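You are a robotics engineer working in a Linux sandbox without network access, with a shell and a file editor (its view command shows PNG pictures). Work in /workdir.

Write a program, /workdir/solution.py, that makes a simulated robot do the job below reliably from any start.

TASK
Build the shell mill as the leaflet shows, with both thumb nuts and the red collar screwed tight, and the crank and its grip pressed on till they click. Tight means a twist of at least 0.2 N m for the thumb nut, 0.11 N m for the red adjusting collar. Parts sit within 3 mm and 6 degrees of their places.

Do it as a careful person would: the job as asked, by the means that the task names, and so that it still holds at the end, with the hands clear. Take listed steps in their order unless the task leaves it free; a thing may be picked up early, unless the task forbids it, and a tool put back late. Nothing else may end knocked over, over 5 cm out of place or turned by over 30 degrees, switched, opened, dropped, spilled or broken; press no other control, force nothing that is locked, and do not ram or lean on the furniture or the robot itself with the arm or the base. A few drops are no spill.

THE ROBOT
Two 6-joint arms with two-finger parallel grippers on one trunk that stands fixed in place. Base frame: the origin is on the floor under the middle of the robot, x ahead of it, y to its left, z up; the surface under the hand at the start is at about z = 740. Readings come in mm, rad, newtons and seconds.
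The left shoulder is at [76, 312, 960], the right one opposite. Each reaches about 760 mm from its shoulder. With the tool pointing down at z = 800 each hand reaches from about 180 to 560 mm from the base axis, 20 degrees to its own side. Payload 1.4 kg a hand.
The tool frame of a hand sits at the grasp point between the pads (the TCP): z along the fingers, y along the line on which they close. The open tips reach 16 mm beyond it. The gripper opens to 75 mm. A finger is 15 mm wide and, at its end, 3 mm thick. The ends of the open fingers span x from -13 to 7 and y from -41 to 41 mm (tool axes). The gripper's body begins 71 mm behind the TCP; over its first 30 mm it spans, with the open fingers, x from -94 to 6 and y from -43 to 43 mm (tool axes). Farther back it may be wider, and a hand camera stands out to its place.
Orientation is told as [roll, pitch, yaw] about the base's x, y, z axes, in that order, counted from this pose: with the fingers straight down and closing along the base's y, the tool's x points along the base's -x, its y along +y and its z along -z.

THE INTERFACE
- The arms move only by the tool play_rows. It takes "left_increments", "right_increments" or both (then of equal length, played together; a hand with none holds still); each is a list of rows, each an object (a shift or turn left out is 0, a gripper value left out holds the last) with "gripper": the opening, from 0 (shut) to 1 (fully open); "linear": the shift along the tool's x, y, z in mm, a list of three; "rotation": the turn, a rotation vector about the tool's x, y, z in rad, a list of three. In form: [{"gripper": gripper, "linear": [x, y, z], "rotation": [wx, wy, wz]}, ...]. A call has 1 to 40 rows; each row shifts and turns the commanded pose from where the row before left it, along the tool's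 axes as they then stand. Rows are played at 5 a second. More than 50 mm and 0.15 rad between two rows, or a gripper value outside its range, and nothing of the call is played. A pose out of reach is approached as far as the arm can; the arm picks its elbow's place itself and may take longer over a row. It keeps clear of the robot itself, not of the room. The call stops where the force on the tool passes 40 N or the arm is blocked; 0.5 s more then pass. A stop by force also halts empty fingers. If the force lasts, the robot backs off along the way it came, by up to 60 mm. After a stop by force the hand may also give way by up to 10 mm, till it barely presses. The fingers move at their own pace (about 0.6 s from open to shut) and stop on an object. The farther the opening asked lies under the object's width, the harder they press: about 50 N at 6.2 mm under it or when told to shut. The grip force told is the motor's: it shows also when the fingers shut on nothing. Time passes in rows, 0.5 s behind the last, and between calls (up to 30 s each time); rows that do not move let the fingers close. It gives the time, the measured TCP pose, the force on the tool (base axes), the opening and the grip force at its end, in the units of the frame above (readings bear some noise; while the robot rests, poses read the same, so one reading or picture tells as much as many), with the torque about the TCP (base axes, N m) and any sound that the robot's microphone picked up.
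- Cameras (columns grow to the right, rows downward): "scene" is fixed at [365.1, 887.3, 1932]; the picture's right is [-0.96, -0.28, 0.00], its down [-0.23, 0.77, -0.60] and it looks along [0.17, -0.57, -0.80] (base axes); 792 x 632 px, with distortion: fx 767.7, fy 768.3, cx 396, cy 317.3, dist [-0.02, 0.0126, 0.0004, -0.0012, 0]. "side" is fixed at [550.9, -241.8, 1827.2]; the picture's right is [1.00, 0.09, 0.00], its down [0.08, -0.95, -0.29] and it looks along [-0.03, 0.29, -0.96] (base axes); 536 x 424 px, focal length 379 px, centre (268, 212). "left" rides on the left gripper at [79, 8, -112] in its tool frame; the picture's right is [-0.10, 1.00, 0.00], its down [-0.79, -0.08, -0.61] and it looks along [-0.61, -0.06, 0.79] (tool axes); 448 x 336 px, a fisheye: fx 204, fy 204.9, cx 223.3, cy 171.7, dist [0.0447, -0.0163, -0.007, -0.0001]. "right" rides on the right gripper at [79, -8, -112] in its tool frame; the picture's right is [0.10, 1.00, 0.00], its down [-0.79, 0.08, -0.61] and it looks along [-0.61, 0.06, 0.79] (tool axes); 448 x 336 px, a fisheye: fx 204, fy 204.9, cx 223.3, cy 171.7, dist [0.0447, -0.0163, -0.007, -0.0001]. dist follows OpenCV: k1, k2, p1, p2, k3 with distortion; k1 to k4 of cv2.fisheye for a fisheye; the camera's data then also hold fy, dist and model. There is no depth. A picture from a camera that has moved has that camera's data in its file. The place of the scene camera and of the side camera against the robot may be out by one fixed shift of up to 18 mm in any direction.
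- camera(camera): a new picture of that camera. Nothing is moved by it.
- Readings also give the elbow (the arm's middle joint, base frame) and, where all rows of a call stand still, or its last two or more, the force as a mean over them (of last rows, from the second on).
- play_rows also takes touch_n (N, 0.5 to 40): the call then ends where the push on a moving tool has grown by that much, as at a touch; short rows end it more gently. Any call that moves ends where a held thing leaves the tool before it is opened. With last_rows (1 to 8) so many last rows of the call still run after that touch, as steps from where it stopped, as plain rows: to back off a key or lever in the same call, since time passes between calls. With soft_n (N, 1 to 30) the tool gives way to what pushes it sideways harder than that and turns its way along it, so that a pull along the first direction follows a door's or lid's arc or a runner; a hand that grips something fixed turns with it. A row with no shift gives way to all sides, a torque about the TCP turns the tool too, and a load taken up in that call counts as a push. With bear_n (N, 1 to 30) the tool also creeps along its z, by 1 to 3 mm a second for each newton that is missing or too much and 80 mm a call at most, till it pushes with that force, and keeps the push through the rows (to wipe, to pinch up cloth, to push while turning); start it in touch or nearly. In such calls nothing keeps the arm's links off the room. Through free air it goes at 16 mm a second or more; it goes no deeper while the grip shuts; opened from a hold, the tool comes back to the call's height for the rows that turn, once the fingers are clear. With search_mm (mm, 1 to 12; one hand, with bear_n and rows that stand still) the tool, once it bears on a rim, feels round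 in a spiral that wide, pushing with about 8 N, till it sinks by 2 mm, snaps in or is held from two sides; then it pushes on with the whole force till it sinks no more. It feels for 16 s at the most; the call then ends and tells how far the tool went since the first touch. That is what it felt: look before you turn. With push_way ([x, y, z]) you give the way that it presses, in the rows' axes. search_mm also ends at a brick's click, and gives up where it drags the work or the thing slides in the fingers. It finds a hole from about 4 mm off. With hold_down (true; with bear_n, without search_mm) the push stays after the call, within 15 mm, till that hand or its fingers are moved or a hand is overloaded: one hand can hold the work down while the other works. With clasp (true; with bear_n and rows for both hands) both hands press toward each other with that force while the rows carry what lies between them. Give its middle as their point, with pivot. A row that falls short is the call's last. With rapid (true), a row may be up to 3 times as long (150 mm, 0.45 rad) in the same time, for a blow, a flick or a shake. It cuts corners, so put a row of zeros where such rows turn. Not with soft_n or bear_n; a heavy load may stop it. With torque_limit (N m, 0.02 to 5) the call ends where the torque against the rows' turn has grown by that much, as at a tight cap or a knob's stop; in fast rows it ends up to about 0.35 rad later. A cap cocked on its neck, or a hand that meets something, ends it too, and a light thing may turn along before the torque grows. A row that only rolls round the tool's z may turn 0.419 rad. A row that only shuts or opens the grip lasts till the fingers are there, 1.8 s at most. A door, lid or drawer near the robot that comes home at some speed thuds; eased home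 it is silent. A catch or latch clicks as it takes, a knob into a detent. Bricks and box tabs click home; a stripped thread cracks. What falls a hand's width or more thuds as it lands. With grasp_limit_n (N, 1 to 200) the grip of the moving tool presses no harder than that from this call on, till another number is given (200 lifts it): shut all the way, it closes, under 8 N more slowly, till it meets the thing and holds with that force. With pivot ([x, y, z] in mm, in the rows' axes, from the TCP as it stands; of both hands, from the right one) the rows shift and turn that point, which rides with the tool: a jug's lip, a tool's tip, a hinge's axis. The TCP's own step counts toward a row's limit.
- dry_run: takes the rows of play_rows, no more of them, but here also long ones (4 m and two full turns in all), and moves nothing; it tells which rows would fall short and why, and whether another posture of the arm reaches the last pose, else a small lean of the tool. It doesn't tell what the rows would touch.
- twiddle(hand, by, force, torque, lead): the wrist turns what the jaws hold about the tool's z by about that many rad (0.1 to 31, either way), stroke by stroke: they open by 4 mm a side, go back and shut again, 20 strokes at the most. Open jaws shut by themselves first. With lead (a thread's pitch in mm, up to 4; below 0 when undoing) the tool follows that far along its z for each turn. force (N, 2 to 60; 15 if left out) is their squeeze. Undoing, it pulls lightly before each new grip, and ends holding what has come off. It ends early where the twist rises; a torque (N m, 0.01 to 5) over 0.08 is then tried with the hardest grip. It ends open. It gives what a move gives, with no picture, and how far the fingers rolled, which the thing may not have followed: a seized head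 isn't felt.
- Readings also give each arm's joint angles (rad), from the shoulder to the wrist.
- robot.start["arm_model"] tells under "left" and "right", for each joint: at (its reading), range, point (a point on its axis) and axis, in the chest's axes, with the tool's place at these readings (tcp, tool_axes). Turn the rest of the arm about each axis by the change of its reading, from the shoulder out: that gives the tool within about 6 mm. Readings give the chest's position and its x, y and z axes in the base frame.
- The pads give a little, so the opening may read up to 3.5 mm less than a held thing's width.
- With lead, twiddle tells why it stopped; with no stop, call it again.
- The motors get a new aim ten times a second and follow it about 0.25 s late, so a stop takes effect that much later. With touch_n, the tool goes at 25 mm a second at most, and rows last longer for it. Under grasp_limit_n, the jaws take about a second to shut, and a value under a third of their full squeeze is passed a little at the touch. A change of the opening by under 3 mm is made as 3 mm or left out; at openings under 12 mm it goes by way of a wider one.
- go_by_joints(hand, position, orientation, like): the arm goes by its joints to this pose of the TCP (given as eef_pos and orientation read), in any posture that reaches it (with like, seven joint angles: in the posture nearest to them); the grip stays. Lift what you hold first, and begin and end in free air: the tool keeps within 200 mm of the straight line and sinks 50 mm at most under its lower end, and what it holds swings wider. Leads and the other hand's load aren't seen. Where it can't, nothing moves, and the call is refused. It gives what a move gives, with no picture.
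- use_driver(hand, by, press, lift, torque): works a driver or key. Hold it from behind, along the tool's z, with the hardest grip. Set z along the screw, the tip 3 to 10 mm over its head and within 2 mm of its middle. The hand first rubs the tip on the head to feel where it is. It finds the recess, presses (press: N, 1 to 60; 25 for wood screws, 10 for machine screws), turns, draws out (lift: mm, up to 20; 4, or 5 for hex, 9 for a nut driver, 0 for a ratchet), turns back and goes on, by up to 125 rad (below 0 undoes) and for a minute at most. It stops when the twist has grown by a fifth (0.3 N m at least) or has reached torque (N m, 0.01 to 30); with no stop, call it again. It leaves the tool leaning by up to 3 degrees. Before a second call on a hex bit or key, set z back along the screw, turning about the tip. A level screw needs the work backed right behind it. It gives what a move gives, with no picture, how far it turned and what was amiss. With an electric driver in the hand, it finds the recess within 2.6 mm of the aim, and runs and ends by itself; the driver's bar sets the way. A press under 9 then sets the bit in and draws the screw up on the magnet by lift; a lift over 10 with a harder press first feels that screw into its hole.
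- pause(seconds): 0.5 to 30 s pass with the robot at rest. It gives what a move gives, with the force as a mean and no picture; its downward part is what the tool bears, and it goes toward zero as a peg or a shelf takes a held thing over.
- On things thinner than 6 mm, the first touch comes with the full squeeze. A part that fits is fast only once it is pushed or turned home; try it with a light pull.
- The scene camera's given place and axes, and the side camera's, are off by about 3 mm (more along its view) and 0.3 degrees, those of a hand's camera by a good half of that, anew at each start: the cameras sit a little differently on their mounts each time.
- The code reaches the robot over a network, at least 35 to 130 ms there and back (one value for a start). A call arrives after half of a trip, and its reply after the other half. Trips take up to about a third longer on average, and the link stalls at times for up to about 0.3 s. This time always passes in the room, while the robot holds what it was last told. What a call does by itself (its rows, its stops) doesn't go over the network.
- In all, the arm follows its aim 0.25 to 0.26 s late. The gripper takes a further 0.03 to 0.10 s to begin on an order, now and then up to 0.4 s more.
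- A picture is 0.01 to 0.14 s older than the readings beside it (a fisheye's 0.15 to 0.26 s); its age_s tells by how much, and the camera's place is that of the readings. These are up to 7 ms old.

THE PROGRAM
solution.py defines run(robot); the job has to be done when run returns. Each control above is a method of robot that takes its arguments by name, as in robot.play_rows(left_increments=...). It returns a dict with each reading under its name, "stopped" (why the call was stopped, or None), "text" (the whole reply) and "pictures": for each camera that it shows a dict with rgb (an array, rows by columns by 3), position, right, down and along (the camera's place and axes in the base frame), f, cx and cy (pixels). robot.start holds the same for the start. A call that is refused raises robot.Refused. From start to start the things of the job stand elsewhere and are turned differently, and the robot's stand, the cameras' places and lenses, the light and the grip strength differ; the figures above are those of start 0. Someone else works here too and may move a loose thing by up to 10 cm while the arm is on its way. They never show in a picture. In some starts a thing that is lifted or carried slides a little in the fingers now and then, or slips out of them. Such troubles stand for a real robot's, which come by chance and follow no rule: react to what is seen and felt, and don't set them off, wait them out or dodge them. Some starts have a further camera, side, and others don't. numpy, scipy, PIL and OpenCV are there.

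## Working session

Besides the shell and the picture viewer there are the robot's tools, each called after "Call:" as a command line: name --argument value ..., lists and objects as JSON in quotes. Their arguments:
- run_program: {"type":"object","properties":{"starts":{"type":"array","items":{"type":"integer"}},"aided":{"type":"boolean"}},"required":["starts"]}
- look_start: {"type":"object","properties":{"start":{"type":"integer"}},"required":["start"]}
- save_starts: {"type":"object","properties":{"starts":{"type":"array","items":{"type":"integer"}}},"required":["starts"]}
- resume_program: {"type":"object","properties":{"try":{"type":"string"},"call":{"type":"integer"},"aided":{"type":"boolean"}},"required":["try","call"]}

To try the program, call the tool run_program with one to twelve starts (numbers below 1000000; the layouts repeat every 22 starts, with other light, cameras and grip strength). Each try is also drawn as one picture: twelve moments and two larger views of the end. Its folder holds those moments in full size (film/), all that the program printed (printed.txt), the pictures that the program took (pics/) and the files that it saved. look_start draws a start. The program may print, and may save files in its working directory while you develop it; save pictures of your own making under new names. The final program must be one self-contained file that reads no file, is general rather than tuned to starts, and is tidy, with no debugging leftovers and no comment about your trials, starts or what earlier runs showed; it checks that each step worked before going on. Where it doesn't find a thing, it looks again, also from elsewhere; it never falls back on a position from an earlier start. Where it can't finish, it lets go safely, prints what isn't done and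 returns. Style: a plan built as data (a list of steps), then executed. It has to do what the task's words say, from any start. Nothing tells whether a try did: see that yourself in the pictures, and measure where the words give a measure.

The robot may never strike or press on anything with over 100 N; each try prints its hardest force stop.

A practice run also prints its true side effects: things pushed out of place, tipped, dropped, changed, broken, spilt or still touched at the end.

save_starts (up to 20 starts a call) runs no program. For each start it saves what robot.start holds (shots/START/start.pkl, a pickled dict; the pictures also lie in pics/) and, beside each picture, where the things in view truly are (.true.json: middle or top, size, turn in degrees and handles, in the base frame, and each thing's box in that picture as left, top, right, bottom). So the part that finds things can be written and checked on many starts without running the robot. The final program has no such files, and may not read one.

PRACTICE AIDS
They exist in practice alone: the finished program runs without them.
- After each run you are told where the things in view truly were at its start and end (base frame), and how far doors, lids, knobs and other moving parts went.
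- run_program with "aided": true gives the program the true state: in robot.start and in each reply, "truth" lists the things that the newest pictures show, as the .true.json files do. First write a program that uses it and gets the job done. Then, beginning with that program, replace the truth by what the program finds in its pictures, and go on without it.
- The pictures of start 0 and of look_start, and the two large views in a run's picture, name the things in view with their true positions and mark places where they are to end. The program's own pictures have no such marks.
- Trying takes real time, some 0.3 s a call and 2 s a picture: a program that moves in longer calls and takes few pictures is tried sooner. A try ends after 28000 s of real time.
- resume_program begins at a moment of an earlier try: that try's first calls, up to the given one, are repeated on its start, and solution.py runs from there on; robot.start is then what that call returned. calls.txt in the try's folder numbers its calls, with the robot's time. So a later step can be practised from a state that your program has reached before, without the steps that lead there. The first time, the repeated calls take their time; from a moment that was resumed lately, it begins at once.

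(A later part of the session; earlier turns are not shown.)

```bash
cd /workdir && cat src/kin.py src/geo.py src/parts.py
```

```text
# ---------------------------------------------------------------- poses and arm kinematics

UP = np.array([0.0, 0.0, 1.0])
DEGREE = math.pi / 180
DOWN_POSE = np.diag([-1.0, 1.0, -1.0])
SIDE = {"left": 1.0, "right": -1.0}
SHOULDER = {hand: np.array([60.0, 300.0 * side, 960.0]) for hand, side in SIDE.items()}
UPPER, FORE, FORE_ANGLE = 264.0, math.hypot(245.0, 60.0), math.atan2(60.0, 245.0)
WRIST, HAND, CRANKED = 74.0, 166.3, 44.0
JOINT_LOW = np.array([-2.583, -1.536, 0.035, -1.536, 0.035, -2.059])
JOINT_HIGH = np.array([3.019, 2.059, 3.054, 1.536, 3.107, 2.059])


def norm(v):
    return np.linalg.norm(v, axis=-1)


def dot(a, b):
    return (a * b).sum(-1)


def unit(v):
    return np.asarray(v, float) / np.maximum(norm(v), 1e-12)[..., None]


def turn(vector):
    return Rotation.from_rotvec(np.array(vector, float)).as_matrix()


def turn_vector(matrix):
    return Rotation.from_matrix(matrix[..., :3, :3]).as_rotvec()


def yawed(angle):
    return turn(np.multiply.outer(angle, UP))


def pose(rotation=np.eye(3), position=(0.0, 0.0, 0.0)):
    out = np.zeros(np.broadcast_shapes(np.shape(rotation)[:-2], np.shape(position)[:-1]) + (4, 4))
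    out[..., :3, :3], out[..., :3, 3], out[..., 3, 3] = rotation, position, 1.0
    return out


def shifted(place, shift):
    return pose(place[..., :3, :3], place[..., :3, 3] + shift)


def turned(place, vector, about):
    """The pose turned by a rotation vector round a point."""
    rotation = turn(vector)
    return pose(rotation, about - rotation @ about) @ place


def inverse(place):
    back = np.swapaxes(place[..., :3, :3], -1, -2)
    return pose(back, -(back @ place[..., :3, 3:])[..., 0])


def apply(place, points):
    """Points carried by a pose; with several poses, one set of points for each."""
    origin = place[:3, 3] if place.ndim == 2 else place[..., None, :3, 3]
    return np.asarray(points, float) @ np.swapaxes(place[..., :3, :3], -1, -2) + origin


def between(start, end, count):
    """Evenly spaced poses after start, up to and with end."""
    share = np.arange(1, count + 1)[:, None] / count
    rotations = start[:3, :3] @ turn(share * turn_vector(inverse(start) @ end))
    return pose(rotations, start[:3, 3] + share * (end[:3, 3] - start[:3, 3]))


def attitude(heading, pitch):
    """Tool axes with level jaws, the fingers leaning by pitch from straight down toward heading."""
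    return yawed(heading) @ turn(np.multiply.outer(pitch, [0.0, -1.0, 0.0])) @ DOWN_POSE


def swung(first, second, angle):
    """Two square axes turned in their own plane."""
    c, s = np.cos(angle)[..., None], np.sin(angle)[..., None]
    return c * first + s * second, c * second - s * first


def joints_for(hand, tool):
    """The six joint angles for tool poses; NaN where a pose lies beyond the arm's length."""
    side, x, z = SIDE[hand], tool[..., :3, 0], tool[..., :3, 2]
    wrist = tool[..., :3, 3] - CRANKED * x - HAND * z - SHOULDER[hand]
    azimuth = np.arctan2(wrist[..., 1], wrist[..., 0])
    out, across = swung(*np.eye(3)[:2], azimuth)
    dip = np.arctan2(-z[..., 2], dot(z, out))
    r, h = dot(wrist, out) - 20.0 - WRIST * np.cos(dip), wrist[..., 2] + WRIST * np.sin(dip)
    c = (r * r + h * h - UPPER ** 2 - FORE ** 2) / (2 * UPPER * FORE)
    bend = np.arccos(np.where(abs(c) < 1, c, np.nan))
    shoulder = np.arctan2(r, h) - np.arctan2(FORE * np.sin(bend), UPPER + FORE * c)
    swing = np.arcsin(np.clip(dot(z, across), -1, 1))
    normal = swung(out, -UP, dip)[1]
    roll = np.arctan2(dot(np.cross(normal, x), z), dot(normal, x))
    return np.stack([-side * azimuth, shoulder, bend + FORE_ANGLE, dip - shoulder - bend - FORE_ANGLE + math.pi / 2,
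                     math.pi / 2 + side * swing, -side * roll], -1)


def frames_for(hand, joints):
    """A point on each joint's axis, the axes, and the tool's pose."""
    side, q = SIDE[hand], np.moveaxis(joints, -1, 0)
    out, across = swung(*np.eye(3)[:2], -side * q[0])
    points = [SHOULDER[hand] + 0.0 * out, SHOULDER[hand] + 20.0 * out]
    over, ahead = UP, out
    for angle, length, rise in ((q[1], 0.0, UPPER), (q[2] - math.pi / 2, 245.0, 60.0), (q[3], WRIST, 0.0)):
        over, ahead = swung(over, ahead, angle)
        points.append(points[-1] + length * ahead + rise * over)
    ahead, sideways = swung(ahead, across, side * (q[4] - math.pi / 2))
    sideways, back = swung(sideways, over, -side * q[5])
    axes = [0.0 * out - side * UP, across, across, across, side * over, -side * ahead]
    tool = pose(np.stack([-back, sideways, ahead], -1), points[-1] + HAND * ahead - CRANKED * back)
    return np.stack(points + points[-1:], -2), np.stack(axes, -2), tool


def tool_for(hand, joints):
    return frames_for(hand, joints)[2]


# ---------------------------------------------------------------- solids


def spaced(start, end, step):
    """Points evenly spread along a line, half a step in from its ends."""
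    start, end = np.asarray(start, float), np.asarray(end, float)
    count = max(1, int(norm(end - start) / step + 0.513))
    return start + (end - start) * ((np.arange(count) + 0.5) / count)[:, None]


def circle(radius, step):
    """Unit spokes of a circle in the plane z = 0, about a step apart at this radius."""
    count = max(8, int(2 * math.pi * radius / step))
    angle = 2 * math.pi * np.arange(count) / count
    return np.column_stack([np.cos(angle), np.sin(angle), np.zeros(count)])


class Lathe:
    """A solid of revolution; its outline of (radius, height) runs counter-clockwise."""

    def __init__(self, paint, outline, at=(0.0, 0.0, 0.0), rotation=np.eye(3)):
        self.paint, self.frame = paint, pose(rotation, at)
        self.start = np.array(outline, float)
        self.run = np.roll(self.start, -1, 0) - self.start

    def distance(self, points):
        local = apply(inverse(self.frame), points)
        gap = np.stack([np.hypot(local[:, 0], local[:, 1]), local[:, 2]], -1)[:, None] - self.start
        along = np.clip((gap * self.run).sum(-1) / (self.run ** 2).sum(-1), 0, 1)
        nearest = norm(gap - along[..., None] * self.run).min(1)
        rise = np.where(self.run[:, 1] == 0, 1e-9, self.run[:, 1])
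        crossed = ((gap[..., 1] < 0) != (gap[..., 1] < rise)) & (gap[..., 0] < gap[..., 1] / rise * self.run[:, 0])
        return np.where(crossed.sum(1) % 2 == 1, -nearest, nearest)

    def creases(self, step):
        for (r, z), before, after in zip(self.start, np.roll(self.run, 1, 0), self.run):
            if r > 0:
                spokes = circle(r, step)
                faces = [(spokes * unit(run)[1] - UP * unit(run)[0]) @ self.frame[:3, :3].T for run in (before, after)]
                yield apply(self.frame, spokes * r + UP * z), np.cross(UP, spokes) @ self.frame[:3, :3].T, *faces

    def skin(self, step):
        rings = np.vstack([np.linspace(a, a + run, math.ceil(norm(run) / step), endpoint=False)
                           for a, run in zip(self.start, self.run)])
        return np.vstack([apply(self.frame, circle(r, step) * r + UP * z) for r, z in rings if r > 0])


class Hull:
    """A convex solid given by its corners."""

    def __init__(self, paint, corners):
        self.paint, self.corners = paint, np.array(corners, float)
        planes = ConvexHull(self.corners).equations
        self.planes = planes[np.unique(planes.round(5), axis=0, return_index=True)[1]]

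    def distance(self, points):
        return (points @ self.planes[:, :3].T + self.planes[:, 3]).max(-1)

    def creases(self, step):
        touch = abs(self.corners @ self.planes[:, :3].T + self.planes[:, 3]) < 1e-5
        for i, j in zip(*np.triu_indices(len(self.corners), 1)):
            faces = self.planes[touch[i] & touch[j], :3]
            if len(faces) == 2:
                points = spaced(self.corners[i], self.corners[j], step)
                yield points, *(np.tile(v, (len(points), 1)) for v in (unit(self.corners[j] - self.corners[i]), *faces))

    def skin(self, step):
        points = [self.corners] + [crease[0] for crease in self.creases(step)]
        for plane in self.planes:
            basis = np.linalg.svd(plane[None, :3])[2][1:]
            flat = self.corners @ basis.T
            lines = [np.arange(low + step, high, 1.6 * step) for low, high in zip(flat.min(0), flat.max(0))]
            grid = np.array(list(itertools.product(*lines))).reshape(-1, 2) @ basis - plane[:3] * plane[3]
            points.append(grid[self.distance(grid) < 1e-6])
        return np.vstack(points)


def block(paint, xs, ys, zs, yaw=0.0):
    return Hull(paint, np.array([(x, y, z) for x in xs for y in ys for z in zs], float) @ yawed(yaw).T)


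class Shape:
    """A rigid thing made of lathes and hulls."""

    def __init__(self, solids, step=1.5):
        self.solids, self.step = solids, step
        self.skin = np.vstack([solid.skin(3.4 * step) for solid in solids])
        self.middle = (self.skin.min(0) + self.skin.max(0)) / 2
        self.radius = norm(self.skin - self.middle).max()
        self.hulls = [(i, s) for i, s in enumerate(solids) if isinstance(s, Hull)]
        self.bands = np.array([[*s.frame[:3, 3], *s.frame[:3, 2], *a, *run, i] for i, s in enumerate(solids)
                               if isinstance(s, Lathe) for a, run in zip(s.start, s.run)
                               if a[0] > 0 or run[0] > 0]).reshape(-1, 11)
        points, ways, first, second = (np.vstack(c) for c in zip(*(c for s in solids for c in s.creases(step))))
        aside = unit(np.cross(ways, first + second))
        out = np.cross(aside, ways)
        bare = np.min([self.distance(points + 0.1 * out + sign * 0.3 * aside) for sign in (-1, 1)], 0) > 0
        self.creases = points[bare], ways[bare], first[bare], second[bare]

    def distance(self, points):
        return np.min([solid.distance(points) for solid in self.solids], 0)

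    def cast(self, eye, rays):
        """How far unit rays from the eye go till they meet the shape, and which solid they meet."""
        depth, solid = np.full(len(rays), np.inf), np.zeros(len(rays), int)
        to_middle = self.middle - eye
        near = np.flatnonzero(to_middle @ to_middle - np.maximum(rays @ to_middle, 0) ** 2 < self.radius ** 2)
        if not len(near):
            return depth, solid
        rays, hits, owners = rays[near], [], []
        with np.errstate(all="ignore"):
            if len(self.bands):
                gap, axis = eye - self.bands[:, :3], self.bands[:, 3:6]
                r0, z0, dr, dz, owner = self.bands[:, 6:].T
                height, climb = (gap * axis).sum(1), rays @ axis.T
                qa, qb, qc = 1 - climb ** 2, rays @ gap.T - height * climb, (gap ** 2).sum(1) - height ** 2
                u, v = r0 * dz + dr * (height - z0), dr * climb
                a, b, c = dz * dz * qa - v * v, dz * dz * qb - u * v, dz * dz * qc - u * u
                root = np.where(dz == 0, 0.0, np.sqrt(b * b - a * c))
                t = (-b - np.sign(dz) * root) / a
                r, z = np.sqrt((qa * t + 2 * qb) * t + qc) - r0, height + t * climb - z0
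                along = (r * dr + z * dz) / (dr * dr + dz * dz)
                hits.append(np.where((t > 0) & (along >= 0) & (along <= 1) & (abs(r * dz - z * dr) < 0.05), t, np.inf))
                owners += list(owner)
            for index, hull in self.hulls:
                slope = hull.planes[:, :3] @ rays.T
                t = -(hull.planes[:, :3] @ eye + hull.planes[:, 3])[:, None] / slope
                enter, leave = np.where(slope < 0, t, 0.0).max(0), np.where(slope >= 0, t, np.inf).min(0)
                hits.append(np.where((enter < leave) & (enter > 0), enter, np.inf)[:, None])
                owners.append(index)
        hits = np.hstack(hits)
        depth[near], solid[near] = hits.min(1), np.array(owners, int)[hits.argmin(1)]
        return depth, solid

    def edges(self, eye, spacing):
        """Points and directions of the creases and outlines that the eye sees."""
        points, ways, first, second = self.creases
        front = [((eye - points) * face).sum(1) > 0 for face in (first, second)]
        shown = (front[0] != front[1]) | (front[0] & ((first * second).sum(1) < 0.6))
        points, ways = [points[shown]], [ways[shown]]
        origin, axis, (r0, z0, dr, dz) = self.bands[:, :3], self.bands[:, 3:6], self.bands[:, 6:10].T
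        height = ((eye - origin) * axis).sum(1)
        toward = eye - origin - height[:, None] * axis
        away = norm(toward) + 1e-9
        cosine = (r0 * dz + dr * (height - z0)) / (dz * away + 1e-12)
        counts = np.where(abs(cosine) < 1, np.hypot(dr, dz) / self.step + 0.513, 0).astype(int)
        band = np.repeat(np.arange(len(counts)), counts)
        along = ((np.arange(len(band)) - (np.cumsum(counts) - counts)[band] + 0.5) / counts[band])[:, None]
        toward, axis, cosine = (toward / away[:, None])[band], axis[band], cosine[band, None]
        for sign in (-1, 1):
            spoke = toward * cosine + sign * np.cross(axis, toward) * np.sqrt(1 - cosine ** 2)
            run = spoke * dr[band, None] + axis * dz[band, None]
            points.append(origin[band] + spoke * r0[band, None] + axis * z0[band, None] + along * run)
            ways.append(unit(run))
        points, ways = np.vstack(points), np.vstack(ways)
        pick = np.arange(0, len(points) - 0.5, max(1.0, spacing / self.step)).astype(int)
        points, ways = points[pick], ways[pick]
        reach = norm(points - eye)
        seen = self.cast(eye, (points - eye) / reach[:, None])[0] > reach - 0.4
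        return points[seen], ways[seen]


# ---------------------------------------------------------------- the kit
# A part's frame has its origin in the middle of its underside and its long axis along y.
# The mill's frame lies on the board's top, under the spindle's socket.

BOARD = np.array([[-235.0, -441.0], [85.0, 441.0]])
PLATE = np.array([[-89.0, -90.0], [65.0, 90.0]])
BOARD_THICKNESS, PLATE_THICKNESS = 9.0, 7.0
STUD_Y, STUD_TOP = 58.0, 188.0
LEAFLET_LEAN = 0.42
CUP = (-73.0, -74.0)
HOLDERS = {"spindle": (25.0, 145.0, 0.0), "brush": (-15.0, 370.0, 0.0)}


def tube(paint, inner, outer, bottom, top, at=(0.0, 0.0, 0.0)):
    return Lathe(paint, [(inner, bottom), (outer, bottom), (outer, top), (inner, top)], at)


def ears(paint, root, bottom, top):
    """Two arms with the lugs that go over the studs."""
    return [solid for s in (-1, 1) for solid in (block(paint, (-8, 8), (s * root, s * 52), (bottom, top)),
                                                 tube(paint, 4.5, 10.5, bottom, top, (0, s * STUD_Y, 0)))]


@dataclass
class Bite:
    """Where the jaws may take a part: a point between them, the width there, and the headings that fit."""
    point: tuple
    width: float
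    headings: tuple = tuple(range(0, 360, 10))
    cost: float = 0.0
    depth: float = 5.5

    def tools(self, heading, pitch):
        """Tool poses in the part's frame, with the finger tips a depth beyond the point."""
        anchor = np.stack([3.2 * abs(np.sin(2 * pitch)), 0 * pitch, 0 * pitch + 16 - self.depth], -1)
        return pose(attitude(heading, pitch), self.point) @ pose(position=-anchor)


@dataclass(eq=False)
class Kind:
    """A kind of part: its solids, how often it repeats in a turn (0 if round), its mass in kg and its bites."""
    solids: list
    repeats: int
    mass: float = 0.0
    bites: list = field(default_factory=list)
    step: float = 1.5

    @cached_property
    def shape(self):
        return Shape(self.solids, self.step)

    @cached_property
    def likenesses(self):
        """The turns that leave the part as it is."""
        count = self.repeats or 36
        return pose(yawed(2 * math.pi * np.arange(count) / count))

    @cached_property
    def rests(self):
        """The attitudes in which the part lies still on a level top, the upright one first."""
        planes, centre = ConvexHull(self.shape.skin).equations, self.shape.skin.mean(0)
        depths = planes[:, :3] @ centre + planes[:, 3]
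        feet = centre - depths[:, None] * planes[:, :3]
        steady = (feet @ planes[:, :3].T + planes[:, 3]).max(1) < 1e-3
        downs = [-UP]
        for down in planes[steady, :3][np.argsort(-depths[steady])]:
            if (self.likenesses[:, :3, :3] @ down @ np.transpose(downs)).max() < 0.8:
                downs.append(down)
        return [turn([0, math.acos(np.clip(-z, -1, 1)), 0]) @ yawed(-math.atan2(y + 0.0, x + 0.0) * (self.repeats > 0))
                for x, y, z in downs]


MILL = Kind([
    block("grey", *PLATE.T, (0, PLATE_THICKNESS)), block("brown", (-54, 54), (-74, 74), (56, 68)),
    *[block("brown", (-49.5, 50), (s * 44, s * 62), (7, 56)) for s in (-1, 1)],
    *[Lathe("steel", [(0, 68), (4, 68), (4, STUD_TOP - 4), (2, STUD_TOP), (0, STUD_TOP)], (0, s * STUD_Y, 0))
      for s in (-1, 1)],
    tube("grey", 6.5, 11, 7, 29, (*CUP, 0)), tube("dark", 0, 24, 68, 68.2), tube("grey", 8, 12, 68, 68.4),
    tube("brown", 4.5, 12, 0, 16, HOLDERS["spindle"]), tube("brown", 6.5, 14.5, 0, 20, HOLDERS["brush"])], 1)
PLANK = Kind([block("board", *BOARD.T, (-BOARD_THICKNESS, 0))], 1, step=12.0)

KINDS = {
    "drawer": Kind([
        block("wood", (-39, -31), (-50, 50), (0, 45)), block("wood", (-31, 59), (-42, 42), (0, 4)),
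        *[block("wood", (-31, 59), (s * 37, s * 42), (0, 38)) for s in (-1, 1)],
        block("wood", (54, 59), (-42, 42), (0, 38)),
        Lathe("brass", [(0, 0), (4, 0), (4, 12), (11, 12), (11, 18), (8, 20), (0, 20)], (-39, 0, 24),
              turn([0, -math.pi / 2, 0]))], 1, 0.09,
        [Bite((-54, 0, 24), 22, (0,), depth=10), *[Bite((5, s * 39.5, 27), 5, (0, 180), 1.0) for s in (-1, 1)],
         *[Bite((-35, s * 26, 35), 8, (90, 270), 2.0) for s in (-1, 1)], Bite((56.5, 0, 26), 5, (90, 270), 2.0)]),
    "foot": Kind([Lathe("brass", [(0, 0), (6.3, 0), (7.5, 1.5), (7.5, 10), (11, 10), (11, 20), (6, 20), (4.3, 18),
                                  (4.3, 3), (0, 3)])], 0, 0.02, [Bite((0, 0, 16.3), 22)]),
    "spindle": Kind([Lathe("steel", [(0, 0), (2.5, 0), (4, 2), (4, 17), (8, 17), (8, 20), (4, 20), (4, 143), (2, 146),
                                     (0, 146)])], 0, 0.04, [Bite((0, 0, 82), 8, depth=12), Bite((0, 0, 72), 8, cost=2.0, depth=3.5)]),
    "sweeper": Kind([tube("orange", 4.3, 9, 0, 12),
                     *[block("orange", (-1.4, 1.4), (s * 8, s * 22), (0, 8)) for s in (-1, 1)]], 2, 0.005,
                    [Bite((0, 0, 8.7), 18), Bite((0, 0, 8.5), 44, (0, 180), 1.0)]),
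    "cone": Kind([Lathe("steel", [(4.3, 0), (18, 0), (18, 7), (11, 24), (4.3, 24)])], 0, 0.1,
                 [Bite((0, 0, 8.3), 36)]),
    "worm": Kind([Lathe("grey", [(4.3, 0), (9, 0), (9, 2), (11.3, 4), (11.3, 20), (9, 22), (9, 24), (4.3, 24)])],
                 0, 0.02, [Bite((0, 0, 11), 23)]),
    "housing": Kind([tube("green", 25, 30, 0, 32), *ears("green", 27, 0, 12)], 2, 0.05, [Bite((0, 0, 21), 60)]),
    "ring": Kind([Lathe("steel", [(20, 0), (23.4, 0), (24.6, 6), (29, 6), (29, 26), (18, 26), (15, 20)])], 0, 0.1,
                 [Bite((0, 0, 17.5), 58)]),
    "hopper": Kind([Lathe("green", [(18, 0), (24, 0), (24.2, 3), (41, 31), (41, 40), (38, 40), (38, 32), (18, 3)]),
                    *ears("green", 39, 29, 40)], 2, 0.1,
                   [*[Bite((0, s * STUD_Y, 32), 21) for s in (-1, 1)],
                    *[Bite((0, s * 53.2, 39.5), 30.5, (0, 180), 1.5) for s in (-1, 1)]]),
    "guard": Kind([tube("yellow", 4.4, 8, 0, 14), tube("yellow", 25, 28, 0, 3),
                   *[block("yellow", (-1.2, 1.2), (7, 26), (0, 3), k * math.pi / 3) for k in range(6)]], 6, 0.01,
                  [Bite((0, 0, 11.5), 16)]),
    "bridge": Kind([Lathe("grey", [(8, 0), (12.5, 0), (12.5, 10), (12, 10), (12, 20), (8, 20)]),
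                    *ears("grey", 9, 0, 10)], 2, 0.08, [Bite((0, 0, 18.5), 24)]),
    "top": Kind([Lathe("white", [(4.3, 0), (7.5, 0), (7.5, 14), (12, 14), (12, 23), (4.3, 23)])], 0, 0.01,
                [Bite((0, 0, 19.7), 24)]),
    "nut": Kind([Lathe("brass", [(4.3, 0), (8.5, 0), (8.5, 4), (13.8, 4), (13.8, 14), (4.3, 14)])], 0, 0.03,
                [Bite((0, 0, 9.5), 27.6)]),
    "collar": Kind([Lathe("red", [(12.5, 0), (19, 0), (19, 22), (4.7, 22), (4.7, 19), (12.5, 19)])], 0, 0.02,
                   [Bite((0, 0, 12), 38)]),
    "crank": Kind([Lathe("grey", [(4.2, 0), (11, 0), (11, 16), (9.5, 18), (0, 18), (0, 12), (4.2, 12)]),
                   block("grey", (-7, 7), (-82, -9), (0.4, 5.5)),
                   Lathe("steel", [(0, 5.5), (4, 5.5), (4, 20), (2.5, 22), (0, 22)], (0, -73.5, 0))], 1, 0.07,
                  [Bite((0, 0, 13.8), 22)]),
    "grip": Kind([Lathe("wood", [(4.2, 0), (10, 0), (10.5, 15), (13.7, 22), (13.7, 28), (8, 34), (0, 34), (0, 17),
                                 (4.2, 17)])], 0, 0.01, [Bite((0, 0, 23), 27.4)]),
    "brush": Kind([tube("blue", 0, 6, 0, 58), Lathe("steel", [(0, 58), (6.4, 58), (6.4, 70), (9, 90), (0, 90)])],
                  0, 0.02, [Bite((0, 0, 40), 12, depth=10), Bite((0, 0, 35), 12, cost=2.0, depth=4)]),
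}

# The hand, in the tool's frame; a finger's inner face lies in y = 0.
FINGER_SECTIONS = [[(x, y, z) for x in (back, 7) for y in (inner, outer)] for z, back, inner, outer in (
    (16, -7, 0, 1.2), (-12, -26, 0.3, 6), (-42, -55, 2, 18.5), (-58, -94, 0, 24), (-71, -94, 0, 24))]
FINGER = Kind([Hull("dark", a + b) for a, b in zip(FINGER_SECTIONS, FINGER_SECTIONS[1:])], 1)
FINGER_RIM = np.vstack([*np.linspace(FINGER_SECTIONS[0], FINGER_SECTIONS[1], 5), *FINGER_SECTIONS[2:]])
PALM = Kind([block("dark", (-94, 7), (-50, 50), (-100, -55)), tube("dark", 0, 32, -200, -100, (-CRANKED, 0, 0))],
            1, step=8.0)
```

```bash
cd /workdir && cat src/belief.py src/sight.py
```

```text
# ---------------------------------------------------------------- what is believed, and how surely

class Belief:
    """One Kalman filter over the errors of the arms, the cameras and the parts."""

    def __init__(self):
        self.cov, self.members = np.zeros((0, 0)), []

    def enrol(self, member, doubt):
        self.members.append(member)
        self.cov = block_diag(self.cov, np.diag(np.square(doubt)))
        return slice(len(self.cov) - len(doubt), len(self.cov))

    def widen(self, slot, columns):
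        """Columns over one member's errors, as columns over all errors."""
        out = np.zeros((len(columns), len(self.cov)))
        out[:, slot] = columns
        return out

    def nudge(self, change):
        for member in self.members:
            if change[member.slot].any():
                member.nudge(change[member.slot])

    def loosen(self, slot, doubt, keep=1.0):
        """Keeps a share of some errors and adds new ones: spreads, or a matrix with one column for each cause."""
        doubt = np.diag(doubt) if np.ndim(doubt) == 1 else doubt
        self.cov[slot] *= keep
        self.cov[:, slot] *= keep
        self.cov[slot, slot] += doubt @ doubt.T

    def recast(self, slot, link):
        """Replaces some errors by a linear mix of all errors."""
        self.cov[slot] = link @ self.cov
        self.cov[:, slot] = self.cov @ link.T

    def fuse(self, link, weight, pull):
        """Takes in a measurement of link @ errors, given in information form."""
        shared = self.cov @ link.T
        gain = shared @ np.linalg.inv(np.eye(len(link)) + weight @ link @ shared)
        self.cov -= gain @ weight @ shared.T
        self.cov = (self.cov + self.cov.T) / 2
        self.nudge(gain @ pull)

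    def measure(self, link, misses, doubt):
        weight = np.diag(1 / np.square(doubt))
        self.fuse(link, weight, weight @ misses)


def spin(axes, origin, point):
    """Columns of (turn, shift of the point) for turns round axes through an origin."""
    return np.hstack([axes, np.cross(axes, point - origin)]).T


def slide(axes):
    return np.hstack([np.zeros_like(axes), axes]).T


def spreads(tilt=0.0, yaw=0.0, level=0.0, height=0.0):
    """Doubts in degrees and millimetres, as spreads of a turn and a shift."""
    return np.array([tilt * DEGREE, tilt * DEGREE, yaw * DEGREE, level, level, height])


class Body:
    """A rigid thing; its pose is kept in the frame of the hand that holds it, or else in the base frame."""

    def __init__(self, belief, name, kind, place=None):
        self.belief, self.name, self.kind = belief, name, kind
        self.shape = kind.shape if kind else None
        self.pivot = self.shape.middle if kind else np.zeros(3)
        self.local, self.holder, self.fitted, self.score, self.last_seen = place, None, False, 1.0, None
        self.slot = belief.enrol(self, np.zeros(6))

    @property
    def known(self):
        return self.local is not None

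    @property
    def still(self):
        return not self.holder and not self.fitted

    @property
    def pose(self):
        return self.holder.tool @ self.local if self.holder else self.local

    @property
    def middle(self):
        return apply(self.pose, self.pivot)

    def nudge(self, change):
        if self.known:
            self.local = shifted(turned(self.local, change[:3], apply(self.local, self.pivot)), change[3:])

    def motion(self, point):
        """How the body's turn and the place of a point on it follow from the errors."""
        axes = self.holder.tool[:3, :3].T if self.holder else np.eye(3)
        own = self.belief.widen(self.slot, np.hstack([spin(axes, self.middle, point), slide(axes)]))
        return own + self.holder.motion(point) if self.holder else own

    def doubt(self, keep=1.0, **doubts):
        """Adds doubt about the pose of a body at rest, which tilts about its origin."""
        causes = np.hstack([spin(np.eye(3), self.pose[:3, 3], self.middle), slide(np.eye(3))]) if self.known else np.eye(6)
        self.belief.loosen(self.slot, causes * spreads(**doubts), keep)

    def put(self, place, **doubts):
        """Forgets what was believed and starts from this pose in the base frame (None: not known)."""
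        self.last_seen = self.middle if self.known else self.last_seen
        self.local, self.holder = place, None
        self.doubt(keep=0.0, **doubts)

    def hand_to(self, holder):
        """From now on the body rides with this arm, or with None stays where it is."""
        place, link = self.pose, self.motion(self.middle)
        if holder:
            back = holder.tool[:3, :3].T
            place, link = inverse(holder.tool) @ place, block_diag(back, back) @ (link - holder.motion(self.middle))
        self.belief.recast(self.slot, link)
        self.local, self.holder = place, holder


# How an arm differs from its readings: each error's expected values and spreads (rad, mm, rad per N m).
ARM_ERRORS = {
    "offset": ([0] * 6, [0.015, 0.012, 0.008, 0.065, 0.02, 0.025]),
    "gain": ([0] * 6, [0.004] * 6),
    "sag": ([0, 6e-4, 3e-4, 6e-3, 7e-3, 0], [0, 6e-4, 6e-4, 6e-3, 6e-3, 6e-3]),
    "lash": ([0.0027, 0, 0, 0, 0, 0], [0.001, 0, 0, 5e-4, 0.001, 0.001]),
    "play": ([0] * 6, [0.0012, 0.001, 0.001, 0.002, 0.002, 0.002]),
    "stand": ([0, 0, 0], [22.0, 16.0, 8.0]),
    "lean": ([0, -0.013], [0.005, 0.006]),
    "tip": ([1.8, 0, -1.8], [1.5] * 3),
    "lens turn": ([0] * 3, [0.004] * 3),
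    "lens shift": ([0] * 3, [1.8] * 3),
}
MID_JOINTS = np.array([0.4, 0.5, 1.7, 0.4, 1.57, 0.0])
LINK_MASSES = np.array([0.0, 1.3, 1.0, 0.45, 0.4, 0.7])


def gravity_torques(hand, joints, load):
    """What the links' weight and a load (kg) at the TCP put on each joint, in N m."""
    points, axes, tool = frames_for(hand, joints)
    hand_points = apply(tool, [[-CRANKED, 0, -150], [-CRANKED, 0, -80], [0, 0, 5]])
    centres = np.concatenate([(points[..., :4, :] + points[..., 1:5, :]) / 2, hand_points], -2)
    borne = np.triu(np.tile(np.append(LINK_MASSES, load), (6, 1)))
    moments = borne @ centres - borne.sum(1)[:, None] * points
    return dot(np.cross(moments, -9.81e-3 * UP), axes)


class ArmModel:
    """Turns an arm's readings into the true pose of its hand and camera."""

    def __init__(self, belief, name, reading, mount):
        self.belief, self.name, self.mount = belief, name, mount
        self.values, doubt = (np.concatenate(column).astype(float) for column in zip(*ARM_ERRORS.values()))
        ends = np.cumsum([len(values) for values, _ in ARM_ERRORS.values()])
        self.error = dict(zip(ARM_ERRORS, np.split(self.values, ends)))
        self.slot = belief.enrol(self, doubt)
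        play_end = self.slot.start + ends[list(ARM_ERRORS).index("play")]
        self.play_slot = slice(play_end - 6, play_end)
        self.motors, self.slack, self.held = joints_for(name, reading), np.zeros(6), None
        self.refresh()

    @property
    def load(self):
        return self.held.kind.mass if self.held else 0.0

    def factors(self, motors, slack):
        """What the first five errors are multiplied by, joint by joint."""
        return np.broadcast_arrays(1.0, motors - MID_JOINTS, gravity_torques(self.name, motors, self.load), slack, 1.0)

    def bend(self, motors, slack):
        """How far the links stand from where the motors are read."""
        return sum(factor * values for factor, values in zip(self.factors(motors, slack), self.error.values()))

    def refresh(self):
        self.base = shifted(turned(pose(), [*self.error["lean"], 0], SHOULDER[self.name]), self.error["stand"])
        self.joints = self.motors + self.bend(self.motors, self.slack)
        self.points, self.axes, self.tool = self.frames(self.joints)
        self.camera = self.tool @ self.mount @ pose(turn(self.error["lens turn"]), self.error["lens shift"])

    def frames(self, joints):
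        points, axes, tool = frames_for(self.name, joints)
        return apply(self.base, points), axes @ self.base[:3, :3].T, self.base @ tool @ pose(position=self.error["tip"])

    def joints_at(self, tool):
        return joints_for(self.name, inverse(self.base) @ tool @ pose(position=-self.error["tip"]))

    def nudge(self, change):
        self.values += change
        self.refresh()

    def motion(self, point, lens=False):
        """How the hand's turn and the place of a point on it (or on its camera) follow from the errors."""
        joints, eye = spin(self.axes, self.points, point), self.camera[:3, :3].T * lens
        columns = [joints * factor for factor in self.factors(self.motors, self.slack)]
        columns += [slide(np.eye(3)), spin(np.eye(3)[:2], SHOULDER[self.name], point), slide(self.tool[:3, :3].T),
                    spin(eye, self.camera[:3, 3], point), slide(eye)]
        return self.belief.widen(self.slot, np.hstack(columns))

    def slack_along(self, path):
        """Which side of its backlash each link lies on, as the motors go through these angles."""
        slack = [self.slack]
        for step in np.diff(np.vstack([self.motors, path]), axis=0):
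            slack.append(np.clip(slack[-1] - step / 0.003, -1, 1))
        return np.array(slack[1:])

    def moved(self, path):
        """Takes note that the motors went through these angles."""
        keep = math.exp(-norm(np.diff(np.vstack([self.motors, path]), axis=0)).sum() / 0.6)
        self.motors, self.slack = path[-1], self.slack_along(path)[-1]
        self.error["play"] *= keep
        self.belief.loosen(self.play_slot, np.array(ARM_ERRORS["play"][1]) * math.sqrt(1 - keep ** 2), keep)
        self.refresh()


# ---------------------------------------------------------------- matching shapes to pictures

SUPPORTED = 0.25


class Sight:
    """The edges of a placed shape that a view shows."""

    def __init__(self, view, shape, place, blockers=(), spacing=2.5):
        self.view, self.middle, eye = view, apply(place, shape.middle), view.pose[:3, 3]
        self.range = norm(self.middle - eye)
        self.scale = self.range / view.focal[0]
        points, ways = shape.edges(apply(inverse(place), eye), spacing * self.scale)
        points, ways = apply(place, points), ways @ place[:3, :3].T
        uv, slopes = view.slopes(points)
        keep = np.flatnonzero(view.shows(uv))
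        keep = keep[unhidden(eye, points[keep], blockers)]
        self.share = len(keep) / max(len(points), 1)
        self.points, self.uv, self.slopes = points[keep], uv[keep], slopes[keep]
        self.normals = unit(np.einsum("nij,nj->ni", self.slopes, ways[keep])[:, ::-1] * [1, -1])

    @cached_property
    def flow(self):
        """How each pixel moves with a turn and a shift of the shape (n x 2 x 6)."""
        return np.concatenate([np.cross((self.points - self.middle)[:, None], self.slopes), self.slopes], 2)

    @cached_property
    def floor(self):
        """The covariance of what no number of edge points can settle: errors of shape, light and lens."""
        size = max(norm(self.uv.std(0)), 1.0)
        ray = unit(self.middle - self.view.pose[:3, 3])
        return block_diag(np.eye(3) * (0.25 / size) ** 2,
                          np.eye(3) * (0.08 + 0.15 * self.scale) ** 2 + np.outer(ray, ray) * (0.3 * self.range / size) ** 2)

    def gather(self, move, reach):
        """Finds the picture's edges near where the shape's lie after a move."""
        self.rows = np.einsum("ni,nij->nj", self.normals, self.flow)
        offsets, self.strengths = self.view.edge_marks(self.uv + self.flow @ move, self.normals, reach)
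        self.offsets = offsets + (self.rows @ move)[:, None]

    def weigh(self, move, blur):
        """What the edges near a move tell about the move, in information form."""
        odds = self.strengths * np.exp(-0.5 * ((self.offsets - (self.rows @ move)[:, None]) / blur) ** 2)
        total = odds.sum(1)
        self.support = np.minimum(total, 1).mean()
        weighted = self.rows.T * total / (total + 0.3) / (0.3 + blur) ** 2
        weight, pull = weighted @ self.rows, weighted @ (dot(odds, self.offsets) / (total + 1e-9))
        damping = np.linalg.inv(np.eye(6) + weight @ self.floor)
        return damping @ weight, damping @ pull


def support_by(sights):
    return sum(sight.support * len(sight.uv) for sight in sights) / max(sum(len(sight.uv) for sight in sights), 1)


def unhidden(eye, points, blockers):
    """Which points the eye sees past the blockers, given as (shape, pose)."""
    seen, reach, rays = np.ones(len(points), bool), norm(points - eye), unit(points - eye)
    if len(points) and len(blockers):
        middles = np.array([place[:3, :3] @ shape.middle + place[:3, 3] for shape, place in blockers]) - eye
        radii = np.array([shape.radius for shape, _ in blockers])
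        along = rays @ middles.T
        nearest = np.clip(along, 0, reach[:, None])
        near = dot(middles, middles) - nearest * (2 * along - nearest) < radii ** 2
        for index in np.flatnonzero(near.any(0)):
            (shape, place), tested = blockers[index], np.flatnonzero(near[:, index] & seen)
            depth = shape.cast((eye - place[:3, 3]) @ place[:3, :3], rays[tested] @ place[:3, :3])[0]
            seen[tested] = depth > reach[tested] - 1.5
    return seen


def refine(views, shape, place, things, doubt):
    """Fits a shape's pose to views whose cameras are taken as right; gives the pose and its support."""
    blockers, cov, support = [(thing.shape, thing.pose) for thing in things], np.diag(doubt ** 2), 0.0
    for blurs in ((1.8, 1.4, 1.1), (1.1, 0.8, 0.7, 0.7)):
        sights = [sight for view in views if len((sight := Sight(view, shape, place, blockers + view.hands)).uv) > 7]
        if not sights:
            break
        move = np.zeros(6)
        for sight in sights:
            sight.gather(move, 4.0)
        for blur in blurs:
            weight, pull = (sum(terms) for terms in zip(*(sight.weigh(move, blur) for sight in sights)))
            move = cov @ np.linalg.solve(np.eye(6) + weight @ cov, pull)
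        place = shifted(turned(place, move[:3], sights[0].middle), move[3:])
        support = support_by(sights)
    return place, support


def root_of(cov):
    values, vectors = np.linalg.eigh(cov)
    return vectors * np.sqrt(np.maximum(values, 0))


def anneal(score, sway, blurs, random, crowd=500):
    """The best standard-normal numbers by a score; one unit of each moves the pixels by its sway."""
    draws = random.normal(size=(crowd * (6 if sway.max() > 8 else 2), len(sway))) * 1.3
    draws[0] = 0
    for blur in blurs:
        best = draws[np.argsort(0.003 * dot(draws, draws) - score(draws.astype(np.float32), blur))[:30]]
        steps = random.normal(size=(crowd, len(sway))) / np.sqrt(4 + 2 * (sway / blur) ** 2)
        draws = np.vstack([best, best[(random.random(crowd) ** 2 * 30).astype(int)] + steps])
    return best[0]


class FixedCamera(Body):
    """A camera in the room; like an arm, it tells its pose and how that follows from the errors."""

    def __init__(self, belief, name, picture):
        super().__init__(belief, name, None, View(name, picture).told)
        self.doubt(tilt=0.5, yaw=0.5, level=12.0, height=12.0)

    @property
    def camera(self):
        return self.pose

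    def motion(self, point, lens=True):
        return super().motion(point)


class World:
    """The arms, the cameras and the things on the bench, kept up to date from pictures."""

    def __init__(self, robot, names):
        self.robot, self.belief, self.random = robot, Belief(), np.random.default_rng(0)
        self.arms = {hand: Arm(self, hand) for hand in SIDE}
        self.cameras = {name: self.arms.get(name) or FixedCamera(self.belief, name, picture)
                        for name, picture in robot.start["pictures"].items()}
        self.mill, self.plank = Body(self.belief, "base", MILL), Body(self.belief, "board", PLANK)
        self.parts = {name: Body(self.belief, name, KINDS[name.split()[-1]]) for name in names}
        self.leaflet = [-160.0, -120.0], [260.0, 115.0]

    @property
    def things(self):
        return [body for body in (self.mill, *self.parts.values()) if body.known]

    def other(self, arm):
        return next(each for each in self.arms.values() if each is not arm)

    def floor(self, points):
        """The height of the table, the board or the mill's foot plate under points."""
        flat = apply(inverse(self.mill.pose), points)[..., :2]
        on_board, on_plate = (np.all((flat > low) & (flat < high), -1) for low, high in (BOARD, PLATE))
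        return self.mill.pose[2, 3] + BOARD_THICKNESS * (on_board - 1.0) + PLATE_THICKNESS * on_plate

    def open_air(self, points):
        """How far points lie over the bench and short of the leaflet."""
        x, y, z = np.moveaxis(apply(inverse(self.mill.pose), points), -1, 0)
        return np.minimum(points[..., 2] - self.floor(points), np.interp(y, *self.leaflet) + LEAFLET_LEAN * z - x)

    def hands(self):
        return [each for arm in self.arms.values() for each in arm.hand_at(arm.tool)]

    def sight(self, view, body):
        view.pose = self.cameras[view.name].camera
        others = [(thing.shape, thing.pose) for thing in self.things if thing is not body]
        return Sight(view, body.shape, body.pose, others + self.hands())

    def snap(self, name):
        time.sleep(0.3)
        view = View(name, self.robot.camera(camera=name)["pictures"][name])
        if name in self.arms:
            self.arms[name].moved([self.arms[name].motors_at(view.told @ inverse(self.arms[name].mount))])
        view.pose, view.hands = self.cameras[name].camera, self.hands()
        return view

    def lock(self, views, bodies):
        """Fits bodies and cameras to the newest views together; gives how well the pictures support each body."""
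        belief, change = self.belief, np.zeros(len(self.belief.cov))
        for breadth in (1.0, 0.35, 0.12, 0.0):
            owners = {sight: body for view in views for body in bodies if len((sight := self.sight(view, body)).uv) > 7}
            if not owners:
                belief.nudge(-change)
                return dict.fromkeys(bodies, 0.0)
            link = np.vstack([body.motion(sight.middle) - self.cameras[sight.view.name].motion(sight.middle, lens=True)
                              for sight, body in owners.items()])
            cov = link @ belief.cov @ link.T
            move, travel = self.rough_move(list(owners), root_of(cov) * breadth)
            if travel < 3.0:
                break
            step = belief.cov @ link.T @ np.linalg.solve(cov + 1e-9 * np.diag(np.diag(cov) + 1e-6), move)
            belief.nudge(step)
            change += step
        belief.nudge(-change)
        made = link @ change
        for sight, own in zip(owners, move.reshape(-1, 6)):
            sight.gather(own, 4.0)
        for blur in (1.5, 1.1, 0.8, 0.6, 0.6):
            weights, pulls = zip(*(sight.weigh(own, blur) for sight, own in zip(owners, move.reshape(-1, 6))))
            trusted = np.repeat([sight.support > SUPPORTED for sight in owners], 6)
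            weight = block_diag(*weights) * trusted
            pull = np.concatenate(pulls) * trusted + weight @ made
            move = cov @ np.linalg.solve(np.eye(len(cov)) + weight @ cov, pull) - made
        belief.fuse(link, weight, pull)
        for view in views:
            view.pose = self.cameras[view.name].camera
        return {body: support_by([sight for sight in owners if owners[sight] is body]) for body in bodies}

    def rough_move(self, sights, root):
        """Searches the moves that the doubts allow; gives the best one and how many pixels it spans."""
        stride = 1 + sum(len(sight.uv) for sight in sights) // 300
        marks = [(sight.view, sight.uv[::stride], sight.normals[::stride], sight.flow[::stride] @ own)
                 for sight, own in zip(sights, np.split(root, len(sights)))]
        across = np.vstack([np.einsum("ni,nij->nj", normals, flow) for _, _, normals, flow in marks])
        _, sway, ways = np.linalg.svd(across / math.sqrt(len(across)), full_matrices=False)
        if sway[0] < 0.8:
            return np.zeros(len(root)), 0.0
        sway, ways = sway[sway > 0.3][:7], ways[sway > 0.3][:7]
        marks = [(view, np.float32(uv), normals, np.float32(flow @ ways.T).reshape(-1, len(sway)).T)
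                 for view, uv, normals, flow in marks]

        def score(draws, blur):
            return sum(view.edge_score(uv + (draws @ flow).reshape(len(draws), -1, 2), normals, blur).sum(1)
                       for view, uv, normals, flow in marks) / len(across)

        best = anneal(score, sway, [b for b in np.repeat(BLURS, 2) if b < 1.6 * sway[0]], self.random)
        return root @ (best @ ways), norm(best * sway)

    def in_view(self, view, body):
        middle = apply(inverse(view.pose), body.middle)
        size = body.shape.radius / norm(middle) * view.focal[0]
        return size > 8 and view.shows(view.pixels(middle), -size / 2)

    def look(self, name, skip=()):
        """Takes a picture and places the camera by the things that are known to stand still."""
        view = self.snap(name)
        marks = [body for body in self.things if body.still and body not in skip and self.in_view(view, body)]
        view.supports = self.lock([view], [self.plank] + marks)
        return view

    def find_mill(self, view):
        """Searches a view for the mill's base on its board; gives how well it fits and its pose."""
        best = pose(position=[520.0, 0.0, 749.0])
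        for span, step, yaws, blur in ((220, 5.0, range(-12, 13, 6), 5.0), (25, 2.0, range(-4, 5), 2.5),
                                       (5, 0.5, np.arange(-1, 1.1, 0.25), 2.5)):
            line = np.arange(-span, span + 0.1, step)
            shifts, found = np.array(list(itertools.product(line, line, [0.0]))), []
            for yaw in yaws:
                place = best @ pose(yawed(yaw * DEGREE))
                scores = 0.0
                for kind, worth in ((MILL, 1.0), (PLANK, 0.3)):
                    sight = Sight(view, kind.shape, place, spacing=10.0)
                    if len(sight.uv):
                        uv = view.project(sight.points + shifts[:, None])
                        scores = scores + worth * (view.edge_score(uv, sight.normals, blur) * view.shows(uv)).mean(1)
                found.append((np.max(scores), shifted(place, shifts[np.argmax(scores)])))
            fit, best = max(found, key=lambda each: each[0])
        return fit, best
```

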